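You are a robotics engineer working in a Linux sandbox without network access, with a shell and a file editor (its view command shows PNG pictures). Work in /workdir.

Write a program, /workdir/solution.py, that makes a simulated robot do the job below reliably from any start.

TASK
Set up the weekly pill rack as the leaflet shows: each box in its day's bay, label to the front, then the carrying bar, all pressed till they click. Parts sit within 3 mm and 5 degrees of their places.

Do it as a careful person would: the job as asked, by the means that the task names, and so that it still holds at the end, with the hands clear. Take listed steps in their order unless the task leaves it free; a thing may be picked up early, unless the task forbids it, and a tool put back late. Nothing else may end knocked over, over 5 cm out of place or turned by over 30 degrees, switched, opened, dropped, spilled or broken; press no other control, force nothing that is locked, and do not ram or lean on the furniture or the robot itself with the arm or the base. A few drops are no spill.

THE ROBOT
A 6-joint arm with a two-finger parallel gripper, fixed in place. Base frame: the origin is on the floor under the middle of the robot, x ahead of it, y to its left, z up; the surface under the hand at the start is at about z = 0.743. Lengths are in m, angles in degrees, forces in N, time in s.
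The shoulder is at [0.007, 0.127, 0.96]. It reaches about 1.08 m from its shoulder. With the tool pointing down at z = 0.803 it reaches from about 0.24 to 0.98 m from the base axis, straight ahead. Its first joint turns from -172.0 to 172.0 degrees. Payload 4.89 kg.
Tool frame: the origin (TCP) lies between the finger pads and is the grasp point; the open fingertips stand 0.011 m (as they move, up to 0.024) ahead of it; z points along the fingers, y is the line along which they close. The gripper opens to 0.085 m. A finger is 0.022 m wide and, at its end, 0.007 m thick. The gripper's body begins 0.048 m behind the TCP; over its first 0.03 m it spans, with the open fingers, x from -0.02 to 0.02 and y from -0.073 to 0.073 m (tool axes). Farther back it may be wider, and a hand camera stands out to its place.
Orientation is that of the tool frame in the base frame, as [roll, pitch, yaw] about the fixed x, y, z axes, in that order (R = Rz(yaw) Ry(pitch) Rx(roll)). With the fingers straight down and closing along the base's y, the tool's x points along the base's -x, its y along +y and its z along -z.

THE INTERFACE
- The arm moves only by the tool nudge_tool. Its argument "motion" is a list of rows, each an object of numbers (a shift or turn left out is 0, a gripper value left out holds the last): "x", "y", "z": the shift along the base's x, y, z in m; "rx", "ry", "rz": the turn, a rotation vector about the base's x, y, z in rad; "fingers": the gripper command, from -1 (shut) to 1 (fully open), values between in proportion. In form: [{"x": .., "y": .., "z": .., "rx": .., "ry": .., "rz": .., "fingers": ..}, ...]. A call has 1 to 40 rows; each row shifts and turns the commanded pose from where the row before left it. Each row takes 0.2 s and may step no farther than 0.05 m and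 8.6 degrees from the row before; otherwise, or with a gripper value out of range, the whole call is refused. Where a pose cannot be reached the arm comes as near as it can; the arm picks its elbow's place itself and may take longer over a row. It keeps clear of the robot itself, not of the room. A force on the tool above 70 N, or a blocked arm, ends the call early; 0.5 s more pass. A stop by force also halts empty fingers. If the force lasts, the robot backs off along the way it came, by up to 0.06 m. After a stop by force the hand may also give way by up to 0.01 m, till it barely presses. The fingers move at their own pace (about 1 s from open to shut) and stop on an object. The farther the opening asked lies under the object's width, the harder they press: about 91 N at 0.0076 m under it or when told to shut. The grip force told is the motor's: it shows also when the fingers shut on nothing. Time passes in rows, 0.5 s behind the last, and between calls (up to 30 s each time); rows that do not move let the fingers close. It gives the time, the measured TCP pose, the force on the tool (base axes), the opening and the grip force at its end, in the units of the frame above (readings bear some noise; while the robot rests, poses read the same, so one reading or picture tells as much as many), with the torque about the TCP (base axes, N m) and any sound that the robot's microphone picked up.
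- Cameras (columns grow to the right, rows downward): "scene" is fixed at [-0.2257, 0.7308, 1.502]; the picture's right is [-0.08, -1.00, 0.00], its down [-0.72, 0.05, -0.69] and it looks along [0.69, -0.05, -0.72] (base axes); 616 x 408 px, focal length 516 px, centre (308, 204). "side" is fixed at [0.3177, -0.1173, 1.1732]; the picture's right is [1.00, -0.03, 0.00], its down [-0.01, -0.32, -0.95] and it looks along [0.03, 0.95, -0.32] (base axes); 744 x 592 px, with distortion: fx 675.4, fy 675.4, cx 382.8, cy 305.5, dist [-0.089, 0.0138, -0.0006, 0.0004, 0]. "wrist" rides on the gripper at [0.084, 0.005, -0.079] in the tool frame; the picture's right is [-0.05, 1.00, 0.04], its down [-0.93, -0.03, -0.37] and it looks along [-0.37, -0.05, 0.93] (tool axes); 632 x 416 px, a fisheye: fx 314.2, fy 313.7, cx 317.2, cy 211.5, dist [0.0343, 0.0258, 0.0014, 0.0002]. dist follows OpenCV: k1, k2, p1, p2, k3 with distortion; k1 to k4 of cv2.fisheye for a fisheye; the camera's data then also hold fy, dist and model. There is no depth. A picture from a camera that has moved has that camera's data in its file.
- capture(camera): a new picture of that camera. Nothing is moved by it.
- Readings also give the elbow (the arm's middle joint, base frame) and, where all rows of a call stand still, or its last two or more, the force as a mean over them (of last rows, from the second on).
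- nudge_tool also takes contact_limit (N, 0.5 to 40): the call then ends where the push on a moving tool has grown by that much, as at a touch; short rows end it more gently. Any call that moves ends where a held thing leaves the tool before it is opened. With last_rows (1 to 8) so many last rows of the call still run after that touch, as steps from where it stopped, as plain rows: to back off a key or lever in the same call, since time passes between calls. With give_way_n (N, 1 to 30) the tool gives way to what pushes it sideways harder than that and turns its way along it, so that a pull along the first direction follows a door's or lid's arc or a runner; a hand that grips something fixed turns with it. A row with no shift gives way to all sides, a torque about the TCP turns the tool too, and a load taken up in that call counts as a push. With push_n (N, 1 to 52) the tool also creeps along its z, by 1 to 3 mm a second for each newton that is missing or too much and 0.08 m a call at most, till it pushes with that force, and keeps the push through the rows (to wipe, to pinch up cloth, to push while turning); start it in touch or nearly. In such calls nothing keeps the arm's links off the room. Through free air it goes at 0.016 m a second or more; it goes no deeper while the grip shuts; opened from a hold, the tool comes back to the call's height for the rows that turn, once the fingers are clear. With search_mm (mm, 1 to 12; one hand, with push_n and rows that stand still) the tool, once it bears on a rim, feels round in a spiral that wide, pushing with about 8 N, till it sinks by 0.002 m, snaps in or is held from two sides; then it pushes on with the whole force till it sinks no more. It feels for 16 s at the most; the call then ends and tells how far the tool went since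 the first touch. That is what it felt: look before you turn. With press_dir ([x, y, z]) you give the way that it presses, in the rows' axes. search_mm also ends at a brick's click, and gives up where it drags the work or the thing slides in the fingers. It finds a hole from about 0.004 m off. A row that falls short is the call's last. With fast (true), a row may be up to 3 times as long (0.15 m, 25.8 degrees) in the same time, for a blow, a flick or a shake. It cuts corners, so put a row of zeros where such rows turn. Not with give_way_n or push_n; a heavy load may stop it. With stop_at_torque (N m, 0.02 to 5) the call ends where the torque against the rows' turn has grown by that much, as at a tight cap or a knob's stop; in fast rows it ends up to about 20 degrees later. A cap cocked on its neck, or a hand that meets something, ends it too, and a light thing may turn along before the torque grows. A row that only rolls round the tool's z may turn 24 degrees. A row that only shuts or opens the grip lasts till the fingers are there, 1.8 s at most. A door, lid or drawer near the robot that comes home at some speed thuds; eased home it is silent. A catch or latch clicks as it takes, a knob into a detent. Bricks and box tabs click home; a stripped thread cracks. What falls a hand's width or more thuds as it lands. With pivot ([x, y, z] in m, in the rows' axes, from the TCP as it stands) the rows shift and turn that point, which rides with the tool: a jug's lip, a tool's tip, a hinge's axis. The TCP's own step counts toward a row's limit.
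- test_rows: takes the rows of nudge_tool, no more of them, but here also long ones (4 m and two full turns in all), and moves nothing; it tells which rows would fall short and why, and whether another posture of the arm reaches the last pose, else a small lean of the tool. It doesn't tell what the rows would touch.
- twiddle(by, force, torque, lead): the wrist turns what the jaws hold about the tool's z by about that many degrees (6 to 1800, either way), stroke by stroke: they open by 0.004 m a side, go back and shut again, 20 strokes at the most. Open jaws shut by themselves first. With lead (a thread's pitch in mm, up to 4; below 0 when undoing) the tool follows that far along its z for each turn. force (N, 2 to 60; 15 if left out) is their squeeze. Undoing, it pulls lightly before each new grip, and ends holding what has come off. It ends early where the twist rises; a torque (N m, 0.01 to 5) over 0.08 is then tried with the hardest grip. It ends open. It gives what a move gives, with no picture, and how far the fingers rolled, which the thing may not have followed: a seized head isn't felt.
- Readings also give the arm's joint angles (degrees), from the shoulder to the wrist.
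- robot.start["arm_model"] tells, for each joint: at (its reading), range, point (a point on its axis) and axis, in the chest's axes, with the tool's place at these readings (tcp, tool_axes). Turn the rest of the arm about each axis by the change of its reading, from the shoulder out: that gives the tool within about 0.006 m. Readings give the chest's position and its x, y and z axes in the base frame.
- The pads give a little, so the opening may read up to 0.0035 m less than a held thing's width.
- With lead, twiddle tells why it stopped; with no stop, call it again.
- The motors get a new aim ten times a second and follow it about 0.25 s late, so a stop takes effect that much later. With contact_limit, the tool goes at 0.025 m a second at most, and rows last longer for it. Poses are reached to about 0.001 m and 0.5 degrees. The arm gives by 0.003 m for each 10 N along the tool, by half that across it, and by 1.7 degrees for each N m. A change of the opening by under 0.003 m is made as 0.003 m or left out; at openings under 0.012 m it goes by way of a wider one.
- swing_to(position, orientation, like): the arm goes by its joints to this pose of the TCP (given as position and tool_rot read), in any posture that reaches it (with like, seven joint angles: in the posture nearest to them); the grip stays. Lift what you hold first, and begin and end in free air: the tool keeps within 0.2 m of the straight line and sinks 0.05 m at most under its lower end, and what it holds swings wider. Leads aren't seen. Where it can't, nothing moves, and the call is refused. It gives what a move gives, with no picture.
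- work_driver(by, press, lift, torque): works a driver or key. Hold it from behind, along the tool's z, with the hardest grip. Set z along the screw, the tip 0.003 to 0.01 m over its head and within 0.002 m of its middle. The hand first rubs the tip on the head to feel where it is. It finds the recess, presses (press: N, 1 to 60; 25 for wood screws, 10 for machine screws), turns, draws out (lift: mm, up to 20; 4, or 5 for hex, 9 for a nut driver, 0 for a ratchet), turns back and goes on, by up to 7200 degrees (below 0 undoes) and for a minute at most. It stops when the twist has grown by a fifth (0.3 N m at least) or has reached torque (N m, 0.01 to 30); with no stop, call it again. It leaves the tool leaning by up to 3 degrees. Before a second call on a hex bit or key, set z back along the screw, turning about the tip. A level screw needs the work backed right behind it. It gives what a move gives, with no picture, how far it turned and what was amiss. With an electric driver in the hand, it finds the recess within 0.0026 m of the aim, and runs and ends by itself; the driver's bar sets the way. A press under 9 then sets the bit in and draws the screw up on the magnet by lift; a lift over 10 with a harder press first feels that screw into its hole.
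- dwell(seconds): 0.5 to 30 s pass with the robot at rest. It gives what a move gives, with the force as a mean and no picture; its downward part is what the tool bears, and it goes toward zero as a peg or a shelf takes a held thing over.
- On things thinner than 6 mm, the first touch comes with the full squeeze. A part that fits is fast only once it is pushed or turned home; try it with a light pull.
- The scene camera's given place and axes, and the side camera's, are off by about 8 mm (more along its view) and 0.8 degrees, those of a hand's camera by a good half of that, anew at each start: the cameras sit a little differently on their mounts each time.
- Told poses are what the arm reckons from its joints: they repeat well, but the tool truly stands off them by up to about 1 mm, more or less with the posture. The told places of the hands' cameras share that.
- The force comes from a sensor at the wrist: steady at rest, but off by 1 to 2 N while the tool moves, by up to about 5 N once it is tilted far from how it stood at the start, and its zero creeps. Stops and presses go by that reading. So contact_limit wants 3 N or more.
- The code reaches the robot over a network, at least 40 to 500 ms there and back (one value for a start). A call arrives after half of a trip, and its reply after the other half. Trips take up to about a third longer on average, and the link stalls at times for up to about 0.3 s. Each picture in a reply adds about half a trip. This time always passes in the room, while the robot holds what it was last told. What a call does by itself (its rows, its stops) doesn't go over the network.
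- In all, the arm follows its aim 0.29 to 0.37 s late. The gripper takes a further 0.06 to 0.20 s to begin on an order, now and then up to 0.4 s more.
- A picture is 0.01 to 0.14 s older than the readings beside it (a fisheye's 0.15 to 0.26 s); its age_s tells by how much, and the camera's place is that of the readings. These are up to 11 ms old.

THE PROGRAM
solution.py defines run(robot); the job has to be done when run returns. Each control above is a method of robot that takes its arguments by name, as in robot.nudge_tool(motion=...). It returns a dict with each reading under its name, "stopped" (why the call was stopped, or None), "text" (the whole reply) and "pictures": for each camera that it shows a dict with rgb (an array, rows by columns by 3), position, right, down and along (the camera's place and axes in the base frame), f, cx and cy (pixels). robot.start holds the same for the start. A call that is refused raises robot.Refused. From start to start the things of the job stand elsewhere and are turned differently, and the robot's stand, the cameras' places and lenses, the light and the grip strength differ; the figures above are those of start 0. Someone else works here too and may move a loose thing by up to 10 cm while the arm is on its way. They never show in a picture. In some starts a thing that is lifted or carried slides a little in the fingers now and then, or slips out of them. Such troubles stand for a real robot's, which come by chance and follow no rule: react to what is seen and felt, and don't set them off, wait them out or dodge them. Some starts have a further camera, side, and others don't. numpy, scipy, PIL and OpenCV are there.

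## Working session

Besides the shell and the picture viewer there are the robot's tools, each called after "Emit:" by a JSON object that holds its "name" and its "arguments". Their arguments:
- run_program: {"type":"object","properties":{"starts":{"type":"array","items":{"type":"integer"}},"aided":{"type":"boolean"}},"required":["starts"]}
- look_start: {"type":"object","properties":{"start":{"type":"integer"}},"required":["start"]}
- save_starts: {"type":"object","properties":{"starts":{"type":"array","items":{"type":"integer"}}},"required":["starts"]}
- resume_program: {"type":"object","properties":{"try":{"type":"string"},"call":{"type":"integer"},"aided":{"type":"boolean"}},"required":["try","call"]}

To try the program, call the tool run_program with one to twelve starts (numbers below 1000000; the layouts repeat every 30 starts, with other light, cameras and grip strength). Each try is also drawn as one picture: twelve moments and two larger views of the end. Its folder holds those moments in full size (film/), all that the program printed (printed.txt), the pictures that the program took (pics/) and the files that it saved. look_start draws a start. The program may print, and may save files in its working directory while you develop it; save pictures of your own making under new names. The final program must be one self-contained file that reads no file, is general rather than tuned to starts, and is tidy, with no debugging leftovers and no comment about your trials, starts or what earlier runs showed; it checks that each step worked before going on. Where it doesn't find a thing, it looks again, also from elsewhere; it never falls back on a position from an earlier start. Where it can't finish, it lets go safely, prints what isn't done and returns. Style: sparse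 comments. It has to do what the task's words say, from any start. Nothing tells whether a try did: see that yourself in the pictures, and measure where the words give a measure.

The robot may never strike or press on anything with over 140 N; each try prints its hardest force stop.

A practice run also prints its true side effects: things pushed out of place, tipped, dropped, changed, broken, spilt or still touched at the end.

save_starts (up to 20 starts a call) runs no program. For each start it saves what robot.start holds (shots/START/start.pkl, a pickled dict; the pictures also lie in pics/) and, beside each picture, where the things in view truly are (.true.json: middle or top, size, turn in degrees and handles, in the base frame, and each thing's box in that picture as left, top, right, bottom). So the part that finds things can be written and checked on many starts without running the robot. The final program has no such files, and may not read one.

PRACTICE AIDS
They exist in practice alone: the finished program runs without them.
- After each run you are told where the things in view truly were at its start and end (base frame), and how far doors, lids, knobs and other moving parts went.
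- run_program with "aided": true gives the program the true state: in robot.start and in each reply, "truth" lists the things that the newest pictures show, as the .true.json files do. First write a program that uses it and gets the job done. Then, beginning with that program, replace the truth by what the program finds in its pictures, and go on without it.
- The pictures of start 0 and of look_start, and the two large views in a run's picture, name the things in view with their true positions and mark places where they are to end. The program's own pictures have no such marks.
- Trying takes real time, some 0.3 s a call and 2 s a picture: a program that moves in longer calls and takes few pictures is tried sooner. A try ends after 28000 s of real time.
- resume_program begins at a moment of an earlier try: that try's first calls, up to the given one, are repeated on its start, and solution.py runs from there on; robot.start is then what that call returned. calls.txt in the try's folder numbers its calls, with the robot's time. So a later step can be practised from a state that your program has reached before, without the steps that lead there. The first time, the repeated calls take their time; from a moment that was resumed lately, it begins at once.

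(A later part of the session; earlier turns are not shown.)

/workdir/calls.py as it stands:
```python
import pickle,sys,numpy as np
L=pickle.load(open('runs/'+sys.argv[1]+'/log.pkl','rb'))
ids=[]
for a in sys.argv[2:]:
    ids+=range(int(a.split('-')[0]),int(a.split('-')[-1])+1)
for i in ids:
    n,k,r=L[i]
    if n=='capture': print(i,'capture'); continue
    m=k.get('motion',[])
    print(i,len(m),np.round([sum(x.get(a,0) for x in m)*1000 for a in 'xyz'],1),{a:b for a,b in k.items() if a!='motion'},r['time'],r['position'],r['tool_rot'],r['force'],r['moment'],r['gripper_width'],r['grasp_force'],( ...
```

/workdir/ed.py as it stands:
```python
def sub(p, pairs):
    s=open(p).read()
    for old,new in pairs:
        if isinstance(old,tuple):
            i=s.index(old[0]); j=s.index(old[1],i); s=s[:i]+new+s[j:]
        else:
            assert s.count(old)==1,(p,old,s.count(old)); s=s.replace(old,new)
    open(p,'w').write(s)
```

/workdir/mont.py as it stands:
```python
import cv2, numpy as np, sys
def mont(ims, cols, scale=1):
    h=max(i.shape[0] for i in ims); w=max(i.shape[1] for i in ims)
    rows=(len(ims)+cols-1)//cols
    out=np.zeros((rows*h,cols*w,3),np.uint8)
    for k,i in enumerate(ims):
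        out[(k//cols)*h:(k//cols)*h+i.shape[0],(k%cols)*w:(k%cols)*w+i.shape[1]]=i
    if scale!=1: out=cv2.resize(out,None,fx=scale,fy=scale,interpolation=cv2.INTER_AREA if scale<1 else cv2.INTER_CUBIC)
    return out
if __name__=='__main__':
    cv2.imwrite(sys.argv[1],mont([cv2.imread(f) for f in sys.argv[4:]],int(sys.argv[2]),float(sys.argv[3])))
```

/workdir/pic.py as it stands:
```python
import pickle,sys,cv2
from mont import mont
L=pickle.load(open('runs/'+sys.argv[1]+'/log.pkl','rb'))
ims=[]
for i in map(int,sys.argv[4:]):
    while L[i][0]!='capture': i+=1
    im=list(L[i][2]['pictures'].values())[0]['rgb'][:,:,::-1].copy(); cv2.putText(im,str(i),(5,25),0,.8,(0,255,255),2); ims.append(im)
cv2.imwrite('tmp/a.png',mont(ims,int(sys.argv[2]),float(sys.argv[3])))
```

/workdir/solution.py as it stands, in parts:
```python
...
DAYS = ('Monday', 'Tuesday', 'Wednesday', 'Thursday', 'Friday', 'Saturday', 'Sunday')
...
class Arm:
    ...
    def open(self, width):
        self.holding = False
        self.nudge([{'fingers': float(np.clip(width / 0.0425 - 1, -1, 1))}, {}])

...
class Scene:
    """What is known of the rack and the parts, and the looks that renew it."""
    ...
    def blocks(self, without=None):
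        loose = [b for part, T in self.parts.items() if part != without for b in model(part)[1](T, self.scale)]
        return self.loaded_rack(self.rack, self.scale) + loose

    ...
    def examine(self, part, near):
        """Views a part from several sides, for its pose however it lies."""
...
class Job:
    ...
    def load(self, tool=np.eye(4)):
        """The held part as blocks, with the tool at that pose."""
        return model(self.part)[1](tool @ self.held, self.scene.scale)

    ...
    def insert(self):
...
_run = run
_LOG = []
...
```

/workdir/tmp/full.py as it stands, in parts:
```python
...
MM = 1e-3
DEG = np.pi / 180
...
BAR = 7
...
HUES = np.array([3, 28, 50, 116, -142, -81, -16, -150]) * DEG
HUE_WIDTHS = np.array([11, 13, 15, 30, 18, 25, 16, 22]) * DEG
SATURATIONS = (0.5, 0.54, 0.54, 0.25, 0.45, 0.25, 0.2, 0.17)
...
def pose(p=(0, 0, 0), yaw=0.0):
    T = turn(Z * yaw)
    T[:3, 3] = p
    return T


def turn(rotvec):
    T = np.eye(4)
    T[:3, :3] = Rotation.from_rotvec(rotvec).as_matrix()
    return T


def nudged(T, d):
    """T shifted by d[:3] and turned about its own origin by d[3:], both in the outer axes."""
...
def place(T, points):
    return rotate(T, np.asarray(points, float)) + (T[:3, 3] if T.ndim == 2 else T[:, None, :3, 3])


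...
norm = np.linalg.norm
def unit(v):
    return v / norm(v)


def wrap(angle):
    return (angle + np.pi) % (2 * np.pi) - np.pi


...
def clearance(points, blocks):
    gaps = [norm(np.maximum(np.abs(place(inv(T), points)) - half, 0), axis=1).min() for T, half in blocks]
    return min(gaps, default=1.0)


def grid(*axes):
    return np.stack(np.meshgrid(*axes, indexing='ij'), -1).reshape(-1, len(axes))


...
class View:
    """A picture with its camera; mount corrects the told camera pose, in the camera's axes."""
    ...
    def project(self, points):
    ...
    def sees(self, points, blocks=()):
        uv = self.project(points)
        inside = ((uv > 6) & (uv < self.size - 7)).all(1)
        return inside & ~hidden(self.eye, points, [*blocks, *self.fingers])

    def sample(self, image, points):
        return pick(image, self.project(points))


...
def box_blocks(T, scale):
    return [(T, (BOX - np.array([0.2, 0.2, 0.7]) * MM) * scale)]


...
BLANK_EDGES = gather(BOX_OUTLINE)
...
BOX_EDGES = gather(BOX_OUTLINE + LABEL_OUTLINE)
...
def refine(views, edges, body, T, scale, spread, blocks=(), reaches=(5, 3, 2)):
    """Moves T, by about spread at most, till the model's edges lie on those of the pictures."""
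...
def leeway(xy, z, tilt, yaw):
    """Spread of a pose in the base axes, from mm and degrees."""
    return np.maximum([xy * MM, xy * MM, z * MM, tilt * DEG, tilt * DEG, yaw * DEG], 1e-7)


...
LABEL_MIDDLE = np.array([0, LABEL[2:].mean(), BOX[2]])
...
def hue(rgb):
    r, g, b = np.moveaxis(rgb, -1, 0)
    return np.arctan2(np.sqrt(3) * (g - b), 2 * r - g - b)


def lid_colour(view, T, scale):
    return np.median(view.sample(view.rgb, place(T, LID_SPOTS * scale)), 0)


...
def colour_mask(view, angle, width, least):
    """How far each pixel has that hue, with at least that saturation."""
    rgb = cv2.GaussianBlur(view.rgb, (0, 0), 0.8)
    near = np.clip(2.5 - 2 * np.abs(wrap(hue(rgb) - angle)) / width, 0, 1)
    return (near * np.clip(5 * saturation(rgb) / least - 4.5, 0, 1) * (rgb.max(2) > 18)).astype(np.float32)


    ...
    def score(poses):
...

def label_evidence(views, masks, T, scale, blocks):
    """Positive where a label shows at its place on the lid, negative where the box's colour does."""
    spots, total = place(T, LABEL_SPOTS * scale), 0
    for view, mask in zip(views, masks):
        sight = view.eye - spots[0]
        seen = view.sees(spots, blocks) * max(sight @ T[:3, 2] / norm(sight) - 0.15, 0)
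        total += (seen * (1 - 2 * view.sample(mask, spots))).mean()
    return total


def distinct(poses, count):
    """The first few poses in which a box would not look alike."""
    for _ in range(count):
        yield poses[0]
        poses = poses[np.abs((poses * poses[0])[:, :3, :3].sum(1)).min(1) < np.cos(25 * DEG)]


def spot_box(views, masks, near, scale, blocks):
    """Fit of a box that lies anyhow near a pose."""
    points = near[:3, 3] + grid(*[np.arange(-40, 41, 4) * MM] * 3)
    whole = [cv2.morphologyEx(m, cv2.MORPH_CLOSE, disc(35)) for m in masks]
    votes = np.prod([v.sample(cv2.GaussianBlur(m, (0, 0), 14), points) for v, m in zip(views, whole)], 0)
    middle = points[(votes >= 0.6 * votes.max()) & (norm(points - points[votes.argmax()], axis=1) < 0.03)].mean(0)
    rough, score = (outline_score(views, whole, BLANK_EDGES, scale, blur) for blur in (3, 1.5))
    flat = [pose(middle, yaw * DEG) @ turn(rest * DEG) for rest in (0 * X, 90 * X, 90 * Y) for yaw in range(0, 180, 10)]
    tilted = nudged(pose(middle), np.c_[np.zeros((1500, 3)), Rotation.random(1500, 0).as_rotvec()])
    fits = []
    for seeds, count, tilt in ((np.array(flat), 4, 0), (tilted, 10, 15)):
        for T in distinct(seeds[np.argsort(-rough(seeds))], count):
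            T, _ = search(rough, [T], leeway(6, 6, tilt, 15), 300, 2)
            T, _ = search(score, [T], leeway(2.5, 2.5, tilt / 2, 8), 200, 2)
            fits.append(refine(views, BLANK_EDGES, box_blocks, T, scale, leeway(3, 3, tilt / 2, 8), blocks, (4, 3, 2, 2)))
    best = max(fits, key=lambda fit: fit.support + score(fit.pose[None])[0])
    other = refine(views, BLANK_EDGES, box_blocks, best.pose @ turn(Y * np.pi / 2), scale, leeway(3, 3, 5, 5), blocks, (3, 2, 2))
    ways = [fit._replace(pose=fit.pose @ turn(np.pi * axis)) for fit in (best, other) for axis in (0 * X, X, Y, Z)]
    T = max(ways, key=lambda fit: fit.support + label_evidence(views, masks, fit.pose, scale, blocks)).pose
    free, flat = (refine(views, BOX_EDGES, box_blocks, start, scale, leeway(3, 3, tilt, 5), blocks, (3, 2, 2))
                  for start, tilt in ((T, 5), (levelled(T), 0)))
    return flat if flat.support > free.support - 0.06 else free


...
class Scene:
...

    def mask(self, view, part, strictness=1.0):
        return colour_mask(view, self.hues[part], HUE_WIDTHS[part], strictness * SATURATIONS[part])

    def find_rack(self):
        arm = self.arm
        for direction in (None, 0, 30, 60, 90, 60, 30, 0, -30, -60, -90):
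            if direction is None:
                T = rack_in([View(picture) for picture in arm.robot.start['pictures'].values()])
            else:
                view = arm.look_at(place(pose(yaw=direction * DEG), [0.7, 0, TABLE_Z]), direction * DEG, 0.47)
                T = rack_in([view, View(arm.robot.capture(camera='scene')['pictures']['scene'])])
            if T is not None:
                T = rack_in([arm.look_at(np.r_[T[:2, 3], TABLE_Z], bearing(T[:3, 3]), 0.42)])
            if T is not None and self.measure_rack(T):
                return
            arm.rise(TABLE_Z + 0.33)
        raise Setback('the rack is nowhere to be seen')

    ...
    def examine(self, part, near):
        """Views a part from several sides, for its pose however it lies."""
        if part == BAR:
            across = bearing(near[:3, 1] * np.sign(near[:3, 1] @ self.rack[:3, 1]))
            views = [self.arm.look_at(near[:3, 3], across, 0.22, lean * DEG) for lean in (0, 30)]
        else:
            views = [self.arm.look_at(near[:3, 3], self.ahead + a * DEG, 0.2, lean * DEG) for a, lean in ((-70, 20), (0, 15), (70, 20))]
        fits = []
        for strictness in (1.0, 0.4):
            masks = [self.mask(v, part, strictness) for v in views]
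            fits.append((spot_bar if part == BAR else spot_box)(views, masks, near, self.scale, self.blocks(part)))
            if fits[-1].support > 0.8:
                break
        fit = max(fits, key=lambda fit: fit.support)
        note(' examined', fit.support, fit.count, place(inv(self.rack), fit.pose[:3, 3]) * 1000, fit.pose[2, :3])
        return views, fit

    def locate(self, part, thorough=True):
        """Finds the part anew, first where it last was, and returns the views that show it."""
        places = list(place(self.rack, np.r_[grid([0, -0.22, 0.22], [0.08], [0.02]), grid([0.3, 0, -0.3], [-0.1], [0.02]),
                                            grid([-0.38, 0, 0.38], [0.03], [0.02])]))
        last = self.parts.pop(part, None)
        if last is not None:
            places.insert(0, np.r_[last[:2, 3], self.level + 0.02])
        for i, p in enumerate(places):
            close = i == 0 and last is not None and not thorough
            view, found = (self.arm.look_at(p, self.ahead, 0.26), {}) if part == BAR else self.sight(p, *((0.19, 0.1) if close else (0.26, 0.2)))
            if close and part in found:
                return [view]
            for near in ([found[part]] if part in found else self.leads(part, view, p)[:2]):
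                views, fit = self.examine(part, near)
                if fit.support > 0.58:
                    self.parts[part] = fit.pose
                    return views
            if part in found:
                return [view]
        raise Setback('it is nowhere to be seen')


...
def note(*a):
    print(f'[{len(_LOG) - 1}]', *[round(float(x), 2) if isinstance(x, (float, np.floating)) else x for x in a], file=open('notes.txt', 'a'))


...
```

```bash
cd /workdir && python calls.py 023_start26 194-198 | cut -c1-230; sed -n '/Tuesday/,$p' runs/023_start15/notes.txt | grep "examined\|above\|grip\|aside\|slipped" | sed 's/  */ /g' | cut -c1-66 | awk -F'[][]' '$2>295' | tr '\n' '|'; python pic.py 023_start15 3 0.7 148 150 152 155 403 407
```

```text
194 15 [0.4 0.3 0. ] {} 416.4 [0.3417, 0.713, 0.8334] [179.8, 0.0, -132.8] [0.1, 0.0, -0.3] [0.0, 0.01, 0.01] 0.0044 0.0  
195 10 [  0.5   0.3 -29.8] {'contact_limit': 4} 418.8 [0.3426, 0.7133, 0.8106] [-179.8, 0.2, -132.8] [0.1, -0.3, 0.8] [0.02, 0.0, 0.02] 0.0 0.0 stopped in row 8: the force on the tool changed by as much a 
196 7 [ 0. -0.  0.] {'push_n': 15} 420.1 [0.3428, 0.7135, 0.8099] [-179.8, -0.1, -132.8] [0.8, -1.3, 1.7] [0.06, 0.04, -0.02] 0.0037 0.2 stopped in row 4: the force on the tool passed its limit at  snap
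197 8 [ 0.   0.  67.3] {} 422.5 [0.3423, 0.7136, 0.8766] [-179.8, 0.0, -132.8] [-0.2, 0.2, -0.2] [-0.01, -0.01, -0.01] 0.0039 0.0  
198 2 [0 0 0] {} 424.7 [0.3423, 0.7136, 0.8765] [-179.8, 0.0, -132.8] [0.1, 0.3, -0.3] [-0.03, 0.03, -0.02] 0.0849 0.1  
[296] examined 0.59 180 [ -0.12 -201.42 7. ] [-1. 0. -0.09]|[296] grip 1.54 48.16 13.0 [-0.64 -0. -0.77] [ 0.77 -0. -0.64]|[299] above 0.52 0.33 34 [ 0.25 -0.01 -0.07 -0.11 -0.25 -0.06]|[311] examined 0.58 178 [ -0.4 -201.2 7. ] [-1. 0.01 -0.09]|[311] grip 1.55 48.16 13.0 [-0.64 -0.01 -0.77] [ 0.77 0. -0.64]|[314] above 0.53 0.46 47 [ 0.4 0.14 -0.1 0.03 -0.36 0.14]|[326] examined 0.56 172 [ -0.29 -201.29 7. ] [-1. -0. -0.09]|[334] examined 0.46 39 [203.86 112.72 -2.98] [-0.33 0.9 0.29]|[346] examined 0.53 49 [199.88 113.09 -4.47] [-0.43 0.8 0.42]|[354] examined 0.58 176 [ -0.23 -201.32 6.97] [-1. 0.02 -0.09]|[362] examined 0.92 177 [ -0.57 -201.08 6.75] [-0. 0. -1.]|[362] grip 3.37 48.16 13.0 [-0.64 -0. -0.77] [ 0.77 0. -0.64]|[365] above 0.9 0.78 50 [ 0.13 0.01 0.3 0. -0. 0.06]|[375] set aside -7.03|[388] examined 0.76 232 [ -0.2 -199.53 5.01] [-1. -0. 0.]|[388] grip 1.37 48.16 13.0 [-0.64 0. -0.77] [ 0.77 0. -0.64]|[391] above 0.74 0.76 78 [ 0.19 0.19 -0.1 -0.15 -0. -0. ]|[397] SETBACK it slipped out of the fingers|[409] examined 0.28 57 [ 19.23 -142.37 -13.09] [-0.89 -0.08 -0.45]|[417] examined 0.46 55 [205.19 113.49 -4.95] [-0.31 0.92 -0.24]|[429] examined 0.47 53 [202.45 112.09 4.24] [ 0.4 -0.87 -0.29]|[436] examined 0.47 129 [ -19.09 -134.1 4.9 ] [-1. -0.04 -0.08]|[444] examined 0.9 172 [ -19.27 -134.98 6.26] [-0. 0. -1.]|[444] grip 3.38 48.16 13.0 [-0.64 -0. -0.77] [ 0.77 -0. -0.64]|[447] above 0.89 0.89 57 [ 0.04 0.1 -0.15 -0. -0. -0.02]|[455] set aside -7.61|
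```

View /workdir/tmp/a.png

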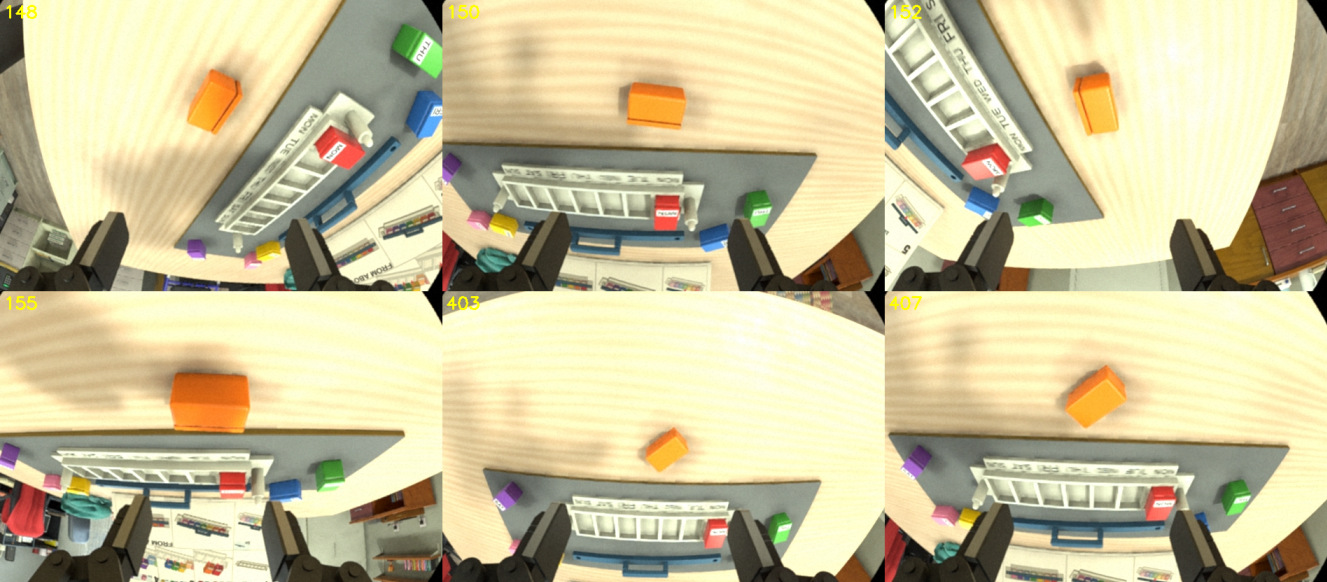

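```bash
cd /workdir && cat > replay2.py <<'E'
# replays logs and stores every examine() episode
import sys,pickle,io,contextlib,os
sys.path.insert(0,'tmp')
import importlib
full=importlib.import_module(os.environ.get('MOD','fulld'))
from copy import copy
import numpy as np
full.note=full.truth_note=lambda *a:None
class Fake:
    Refused=RuntimeError
    def __init__(s,L): s.L=L; s.i=0; s.start=L[0][2]; full._LOG[:]=L[:1]
    def __getattr__(s,n):
        def f(**k):
            s.i+=1
            if s.i>=len(s.L) or s.L[s.i][0]!=n: raise KeyboardInterrupt
            full._LOG.append(s.L[s.i]); return s.L[s.i][2]
        return f
ex=full.Scene.examine
def hook(self,part,near):
    r=self.arm.robot; i0=r.i
    views,fit=ex(self,part,near)
    caps=[x[2] for x in r.L[i0+1:r.i+1] if x[0]=='capture']
    key='car' if part==7 else full.DAYS[part][:3].lower()
    tr=[t for c in caps for t in c.get('truth') or [] if t['name'][:3]==key]
    OUT.append(dict(run=d,i=r.i,part=part,near=near,pics=[c['pictures']['wrist'] for c in caps],tools=[v.tool for v in views],opening=self.arm.opening,mount=self.arm.mount,balance=self.arm.balance,hues=self.hues.copy(),scale=self.scale,blocks=self.blocks(part),fit=tuple(fit),truth=tr[0] if tr else None))
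    return views,fit
full.Scene.examine=hook
for d in sys.argv[1:]:
    OUT=[]; getattr(full,'_count',{}).clear()
    r=Fake(pickle.load(open(d+'/log.pkl','rb')))
    try:
        with contextlib.redirect_stdout(io.StringIO()): full._run(r)
    except KeyboardInterrupt: pass
    print(d,r.i,len(r.L),len(OUT),flush=True); pickle.dump(OUT,open(d+'/eps.pkl','wb'))
E
cp solution.py tmp/fulld.py; ls -d runs/023* | OMP_NUM_THREADS=1 timeout 570 xargs -P2 -n1 python replay2.py | tr '\n' ';'
```

```text
runs/023_start12 515 516 13;runs/023_start1 551 552 14;runs/023_start22 795 796 24;runs/023_start15 464 465 26;runs/023_start24 600 601 15;runs/023_start26 760 761 22;runs/023_start4 840 841 25;runs/023_start8 731 732 22;
```

```bash
cd /workdir && cat > t_eps.py <<'E'
import sys,pickle,glob,time
from multiprocessing import Pool
sys.path.insert(0,'tmp')
import full
from full import *
full.note=lambda *a:None
EP=[e for f in sorted(glob.glob('runs/*/eps.pkl')) for e in pickle.load(open(f,'rb'))]
def views(e): return [View(p,e['mount'],t,e['opening'],e['balance']) for p,t in zip(e['pics'],e['tools'])]
class A:
    def __init__(s,v): s.v=list(v)
    def look_at(s,*a): return s.v.pop(0)
def scene(e):
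    s=Scene(A(views(e))); s.rack=np.eye(4); s.scale=e['scale']; s.hues=e['hues']; s.blocks=lambda p:e['blocks']; return s
def judge(e,fit):
    t=e['truth']; T=fit[0]
    if t is None: return 999,999
    c=place(T,Z*.0219*e['scale']) if e['part']==7 else T[:3,3]
    return round(norm(c-t['centre'])*1000),round(abs(np.degrees(np.arccos(np.clip(T[2,2],-1,1)))-t['tilt']))
def one(k):
    e=EP[k]; return tuple(scene(e).examine(e['part'],e['near'])[1])
if __name__=='__main__':
    ks=[k for k,e in enumerate(EP) if e['part']<7]
    fits=[EP[k]['fit'] for k in ks] if sys.argv[1]=='old' else Pool(2).map(one,ks)
    good=[]
    for k,f in zip(ks,fits):
        e=EP[k]; j=judge(e,f); there=e['truth'] is not None and norm(e['near'][:2,3]-e['truth']['centre'][:2])<.04
        if there and j[0]<4 and j[1]<8 and f[1]>.7: good.append(f[1])
        else: print(f"{k}:{e['run'][14:]}/{e['i']} p{e['part']} {'' if there else 'ABSENT '}{f[1]:.2f} {j}",end='; ')
    print('\ngood',len(good),'of',len(ks),np.mean(good))
E
python t_eps.py old; python - <<'E'
from t_eps import *
from mont import mont
ims=[]
for e in EP:
    if (e['run'][14:],e['i']) in (('15',152),('15',409)):
        s=scene(e); print(e['hues'][1]/DEG, e['balance'])
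        for v in views(e):
            u=v.project(np.array(e['truth']['centre'])).astype(int); c=v.rgb[u[1],u[0]]; print(c,hue(c)/DEG,end=' ')
            m=s.mask(v,1); ims.append((np.repeat(m[...,None],3,2)*255).astype(np.uint8)[60:260,200:440])
cv2.imwrite('tmp/a.png',mont(ims,6,0.7))
E
```

```text
7:1/342 p5 0.63 (1, 0); 31:15/152 p1 0.64 (1, 0); 32:15/167 p1 0.66 (1, 0); 33:15/182 p1 0.65 (1, 0); 34:15/197 p1 0.63 (1, 0); 35:15/212 p1 0.66 (1, 0); 36:15/227 p1 0.64 (1, 0); 37:15/242 p1 0.63 (1, 0); 38:15/257 p1 0.63 (1, 0); 39:15/272 p1 0.63 (1, 0); 40:15/296 p1 0.59 (1, 85); 41:15/311 p1 0.58 (1, 85); 42:15/326 p1 0.56 (1, 85); 43:15/334 p1 ABSENT 0.46 (374, 107); 44:15/346 p1 ABSENT 0.53 (372, 115); 45:15/354 p1 0.58 (1, 85); 48:15/409 p1 0.28 (44, 64); 49:15/417 p1 ABSENT 0.46 (335, 76); 50:15/429 p1 ABSENT 0.47 (332, 73); 51:15/436 p1 0.47 (2, 85); 68:22/546 p5 0.60 (1, 0); 69:22/570 p5 ABSENT 0.86 (999, 999); 70:22/596 p5 0.60 (1, 0); 88:24/478 p6 0.66 (1, 0); 116:4/101 p1 ABSENT 0.90 (999, 999); 129:4/519 p5 0.58 (4, 0); 131:4/602 p6 0.60 (1, 0); 133:4/682 p6 0.61 (1, 0); 134:4/707 p6 0.49 (14, 64); 153:8/508 p5 0.57 (1, 0); 154:8/522 p5 0.61 (1, 0); 
good 104 of 135 0.8427557336404335
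40.36927485141588 [1.01 0.96 1.04]
[254.51 147.49  33.27] 31.07518369300693 [255.51 163.77  49.91] 33.55287323053982 [256.52 193.45  81.1 ] 39.21454620285241 40.36927485141588 [1.01 0.96 1.04]
[256.52 135.03  35.35] 26.742873831091377 [253.5  173.34  48.87] 37.12702046129104 [256.52 181.    71.74] 36.019349820958126 
```

```bash
cd /workdir && cat > v_eps.py <<'E'
from t_eps import *
from mont import mont
ims=[]
for k in map(int,sys.argv[2:]):
    e=EP[k]; s=scene(e); T=e['fit'][0] if sys.argv[1]=='old' else one(k)[0]
    V=views(e)
    for j,v in enumerate(V+[V[1]]):
        u=v.project(np.array(e['truth']['centre'])).astype(int)
        im=np.clip(v.rgb[:,:,::-1],0,255) if j<3 else np.repeat(s.mask(v,e['part'])[...,None],3,2)*255
        im=cv2.resize(im.astype(np.uint8),None,fx=1.3,fy=1.3)
        P=place(T,BOX_EDGES.points*e['scale']); P=P[v.sees(P,e['blocks']+box_blocks(T,e['scale']))]
        if j<3:
            for p in v.project(P): cv2.circle(im,tuple(map(int,1.3*p)),0,(255,255,0),-1)
        c=cv2.getRectSubPix(im,(160,140),tuple(map(float,1.3*u)))
        if j==0: cv2.putText(c,str(k),(2,14),0,.5,(0,0,255),2)
        ims.append(c)
cv2.imwrite('tmp/a.png',mont(ims,8,1))
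E
python v_eps.py old 31 40 48 7 68 129 131 133 134 153 88 154
```

```text
(no output)
```

View /workdir/tmp/a.png

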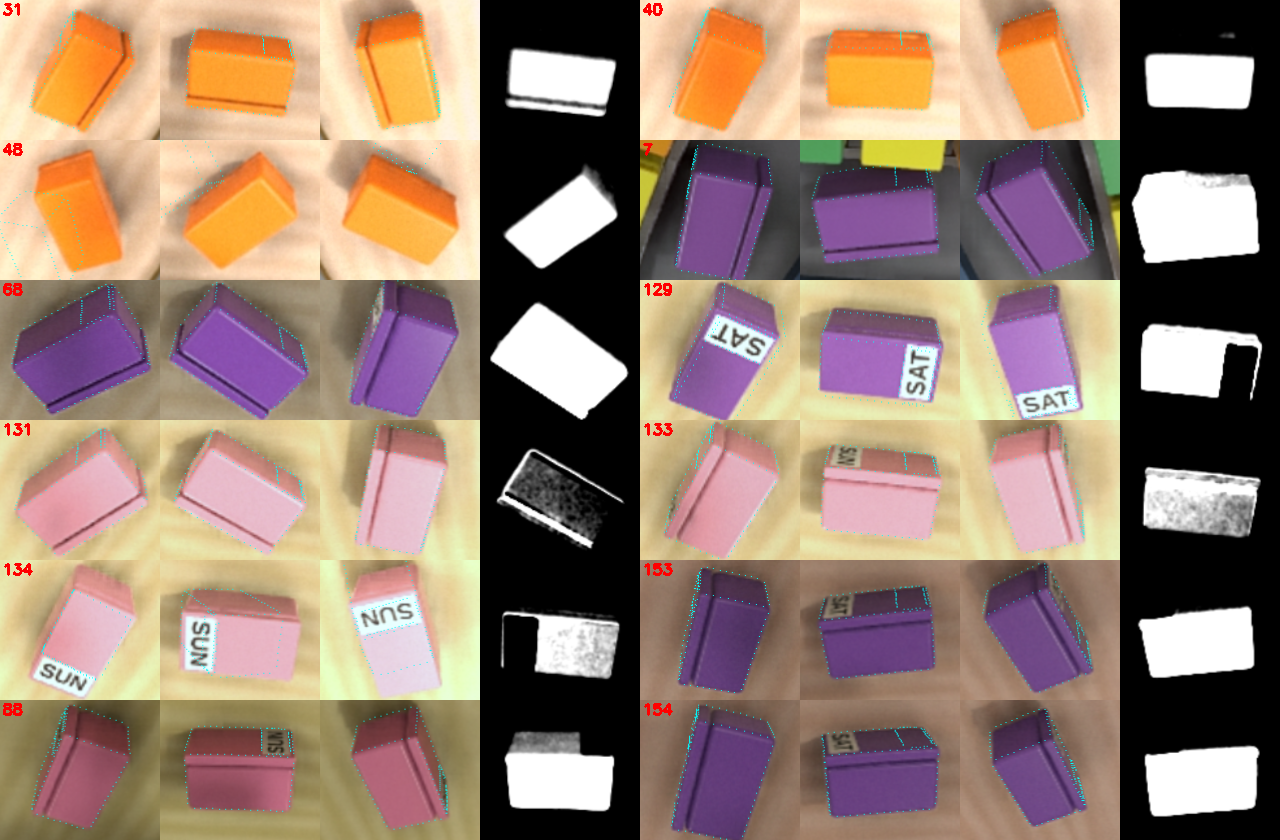

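```bash
cd /workdir && python - <<'E'
from ed import sub
sub('src/45_loose.py',[
(("def label_evidence(","def distinct("),
'''def label_evidence(views, T, scale, blocks):
    """Positive where print shows at the label's place, negative where that place is plain."""
    spots = place(T, scale * (LABEL_MIDDLE + grid(np.linspace(-8, 8, 17), np.linspace(-4.5, 4.5, 10), [0]) * MM))
    total = 0
    for view in views:
        grey = np.log(view.sample(cv2.GaussianBlur(view.rgb.mean(2), (0, 0), 0.7), spots) + 15).reshape(17, 10)
        ink = min(grey.std(0).mean(), grey.std(1).mean())
        facing = unit(view.eye - spots[0]) @ T[:3, 2]
        total += view.sees(spots, blocks).mean() ** 3 * max(facing - 0.15, 0) * min(ink / 0.045 - 1, 1)
    return total


'''),
(("    best = max(fits, key=lambda fit: fit.support + score(fit.pose[None])[0])","    free, flat ="),
'''    return max(fits, key=lambda fit: fit.support + score(fit.pose[None])[0])


def labelled(views, outline, scale, blocks):
    """Fit of a box with its label, of the eight ways in which it can lie within its outline."""
    rolled = refine(views, BLANK_EDGES, box_blocks, outline.pose @ turn(Y * np.pi / 2), scale, leeway(3, 3, 5, 5), blocks, (3, 2, 2))
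    ways = [fit._replace(pose=fit.pose @ turn(np.pi * axis)) for fit in (outline, rolled) for axis in (0 * X, X, Y, Z)]
    T = max(ways, key=lambda fit: fit.support + label_evidence(views, fit.pose, scale, blocks)).pose
'''),
('"""Fit of a box that lies anyhow near a pose."""','"""Fit of the outline of a box that lies anyhow near a pose."""'),
])
sub('src/70_job.py',[
(("    def mask(self","    def find_rack"),
'''    def mask(self, view, part, breadth=1.0, depth=1.0):
        cast = wrap(self.hues[part] - HUES[part]) / 3
        return colour_mask(view, self.hues[part] - cast, breadth * HUE_WIDTHS[part] + abs(cast), depth * SATURATIONS[part])

'''),
(("        for strictness in (1.0, 0.4):","            fits.append((spot_bar"),
'''        for breadth, depth in ((1, 1), (1.8, 0.85), (1.2, 0.4)):
            masks = [self.mask(v, part, breadth, depth) for v in views]
'''),
("        fit = max(fits, key=lambda fit: fit.support)\n        note(' examined'","        fit = max(fits, key=lambda fit: fit.support)\n        if part != BAR:\n            fit = labelled(views, fit, self.scale, self.blocks(part))\n        note(' examined'"),
])
E
cat src/*.py rec.py > tmp/full.py; time OMP_NUM_THREADS=1 timeout 575 python t_eps.py new
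```

```text
7:1/342 p5 0.63 (1, 0); 43:15/334 p1 ABSENT 0.87 (366, 180); 44:15/346 p1 ABSENT 0.94 (366, 180); 49:15/417 p1 ABSENT 0.87 (326, 180); 50:15/429 p1 ABSENT 0.93 (326, 180); 69:22/570 p5 ABSENT 0.86 (999, 999); 84:24/350 p5 0.50 (1, 61); 88:24/478 p6 0.66 (1, 0); 116:4/101 p1 ABSENT 0.90 (999, 999); 134:4/707 p6 0.40 (11, 0); 
good 125 of 135 0.8371695067711818
real	3m12.317s
user	6m14.346s
sys	0m2.317s
```

```bash
cd /workdir && python v_eps.py new 7 84 88 134; python - <<'E'
from t_eps import *
for k in (7,84,88,134):
    e=EP[k]; s=scene(e); V=views(e)
    F=[spot_box(V,[s.mask(v,e['part'],*b) for v in V],e['near'],e['scale'],e['blocks']) for b in ((1,1),(1.8,.85),(1.2,.4))]
    print(k,round(e['hues'][e['part']]/DEG),[(round(f.support,2),judge(e,f)[0]) for f in F],round(e['fit'][1],2))
    f=max(F,key=lambda f:f.support)
    print([round(float(label_evidence(V,f.pose@turn(Y*r)@turn(np.pi*a),e['scale'],e['blocks'])),2) for r in (0,np.pi/2) for a in (0*X,X,Y,Z)])
E
```

```text
7 -77 [(0.81, 1), (0.81, 1), (0.81, 1)] 0.63
[0.0, 0.23, -0.23, 0.0, 0.0, -1.64, -1.73, 0.0]
84 -80 [(0.83, 1), (0.83, 1), (0.83, 1)] 0.83
[-0.32, 0.0, 0.0, -0.07, -1.05, 0.0, 0.0, 0.4]
88 -14 [(0.86, 1), (0.86, 1), (0.86, 1)] 0.66
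[0.0, -0.26, 0.35, 0.0, -1.34, 0.0, 0.0, -1.62]
134 -17 [(0.51, 15), (0.53, 9), (0.51, 11)] 0.49
[0.0, 0.0, -0.0, 0.0, -1.43, 0.0, 0.0, 0.27]
```

View /workdir/tmp/a.png

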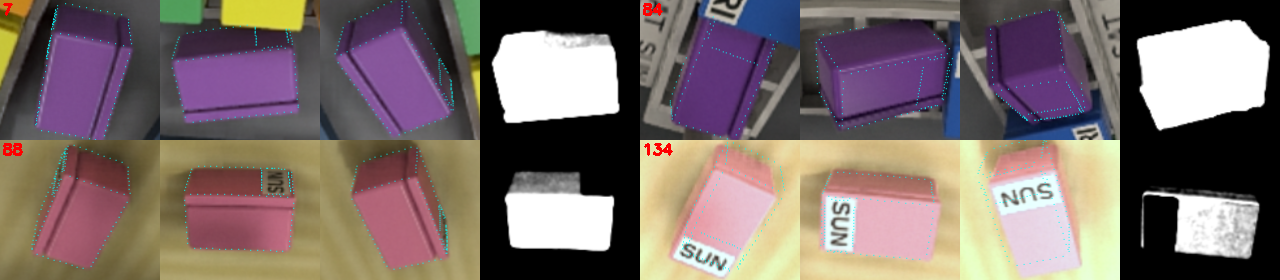

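```bash
cd /workdir && python - <<'E'
from ed import sub
sub('src/45_loose.py',[
(("        grey = np.log(view.sample(","    return total\n\n\ndef distinct"),
'''        label = np.log(view.sample(cv2.GaussianBlur(view.rgb, (0, 0), 0.7), spots) + 15)
        grey = label.mean(1).reshape(17, 10)
        ink = min(grey.std(0).mean(), grey.std(1).mean())
        tint = np.ptp(np.median(label, 0) - np.log(lid_colour(view, T, scale) + 15))
        facing = unit(view.eye - spots[0]) @ T[:3, 2]
        total += view.sees(spots, blocks).mean() ** 3 * max(facing - 0.15, 0) * (min(ink / 0.045, tint / 0.15, 2) - 1)
'''),
("    return max(fits, key=lambda fit: fit.support + score(fit.pose[None])[0])\n\n\ndef labelled",
'''
    def merit(fit):
        return fit.support + score(fit.pose[None])[0]

    best = max(fits, key=merit)
    shifts = grid(*[np.arange(-12, 13, 6) * MM] * 3) if best.support < 0.7 else ()
    return max([best, *(refine(views, BLANK_EDGES, box_blocks, nudged(best.pose, d), scale, leeway(3, 3, 5, 8), blocks)
                        for d in shifts)], key=merit)


def labelled'''),
])
sub('src/70_job.py',[
("                if fit.support > 0.58:\n","                if fit.support > 0.58 and clearance(fit.pose[None, :3, 3], self.blocks()) > 0:\n"),
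])
E
cat src/*.py rec.py > tmp/full.py; time OMP_NUM_THREADS=1 timeout 575 python t_eps.py new
```

```text
43:15/334 p1 ABSENT 0.87 (366, 180); 44:15/346 p1 ABSENT 0.94 (366, 180); 49:15/417 p1 ABSENT 0.87 (326, 180); 50:15/429 p1 ABSENT 0.93 (326, 180); 69:22/570 p5 ABSENT 0.86 (999, 999); 88:24/478 p6 0.66 (1, 0); 116:4/101 p1 ABSENT 0.90 (999, 999); 134:4/707 p6 0.46 (5, 81); 
good 127 of 135 0.8368996354793298
real	4m18.397s
user	8m28.043s
sys	0m2.173s
```

```bash
cd /workdir && ls && wc -l src/*.py && cat build.py && cat drop.py
```

```text
base.py
boxes.pkl
build.py
bumps.py
cal.pkl
calls.py
drop.py
ed.py
episodes.pkl
exam.py
fit0.py
geo.py
h1.py
h2.py
h3.py
lib.py
margins.py
mk_dbg.sh
mont.py
moved.py
moverack.py
o1.py
pic.py
pics
prep.py
rec.py
replay.py
replay2.py
runs
shots
show_ep.py
slides.py
solution.py
src
src_bak2
src_bak3
start0
t_bar.py
t_box.py
t_col.py
t_d2.py
t_dims.py
t_ep.py
t_ep2.py
t_eps.py
t_guess.py
t_miss.py
t_reach.py
t_rf.py
t_s2.py
t_s3.py
t_slide.py
t_tum.py
t_txt.py
tmp
v_eps.py
x3.npy
  135 src/10_geometry.py
  261 src/20_view.py
   82 src/30_rack.py
   61 src/40_boxes.py
  115 src/45_loose.py
  164 src/60_arm.py
   46 src/65_grips.py
  541 src/70_job.py
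 1405 total
import glob,re
s=''.join(open(f).read() for f in sorted(glob.glob('src/*.py')))
lines=[l for l in s.split('\n') if not re.match(r'\s*(truth_)?note\(',l)]
open('solution.py','w').write('\n'.join(lines).rstrip()+'\n')


# test harness: lets go of things on the way
_DROP = dict(box=0.7, bar=0.9, most=1, tilt=4)
_count = {}
_insert = Job.carry


def _dropping_insert(self):
    rng = np.random.default_rng(int(self.scene.scale * 1e7) + len(_LOG))
    arm = self.arm
    if _count.get(self.part, 0) < _DROP['most'] and rng.random() < _DROP['bar' if self.part == BAR else 'box']:
        _count[self.part] = _count.get(self.part, 0) + 1
        self.lift()
        T = self.tool_at_seat(CARRY - (SHOULDER if self.part == BAR else FLOOR))
        if self.part != BAR:
            d = gap(arm.tool, T)
            T = nudged(arm.tool, d * min(rng.uniform(0.2, 1.15), 1) * [1, 1, 1, 0, 0, 0])
            T = tipped(T, rng.uniform(0, _DROP['tilt']) * DEG, rotate(self.scene.rack, np.array([rng.uniform(-2, 2), 1, 0])))
            v = unit(d[:3] * [1, 1, 0]) * rng.uniform(0, 0.02)
        else:
            v = self.scene.rack[:3, 1] * rng.uniform(-0.012, 0)
            T = nudged(T, np.r_[self.scene.rack[:3, 1] * rng.uniform(-0.03, 0.07), 0, 0, rng.uniform(-.12, .12)])
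            T = tipped(T, rng.uniform(-1, 1) * _DROP['tilt'] * DEG, self.scene.rack[:3, 1])
        arm.move(nudged(T, -1.5 * v), 0.02)
        note('DROP')
        arm.nudge([{'fingers': arm.opening / .0425 - 0.7, 'x': v[0], 'y': v[1]}] * 3 + [{}] * 4)
    _insert(self)


Job.carry = _dropping_insert
```

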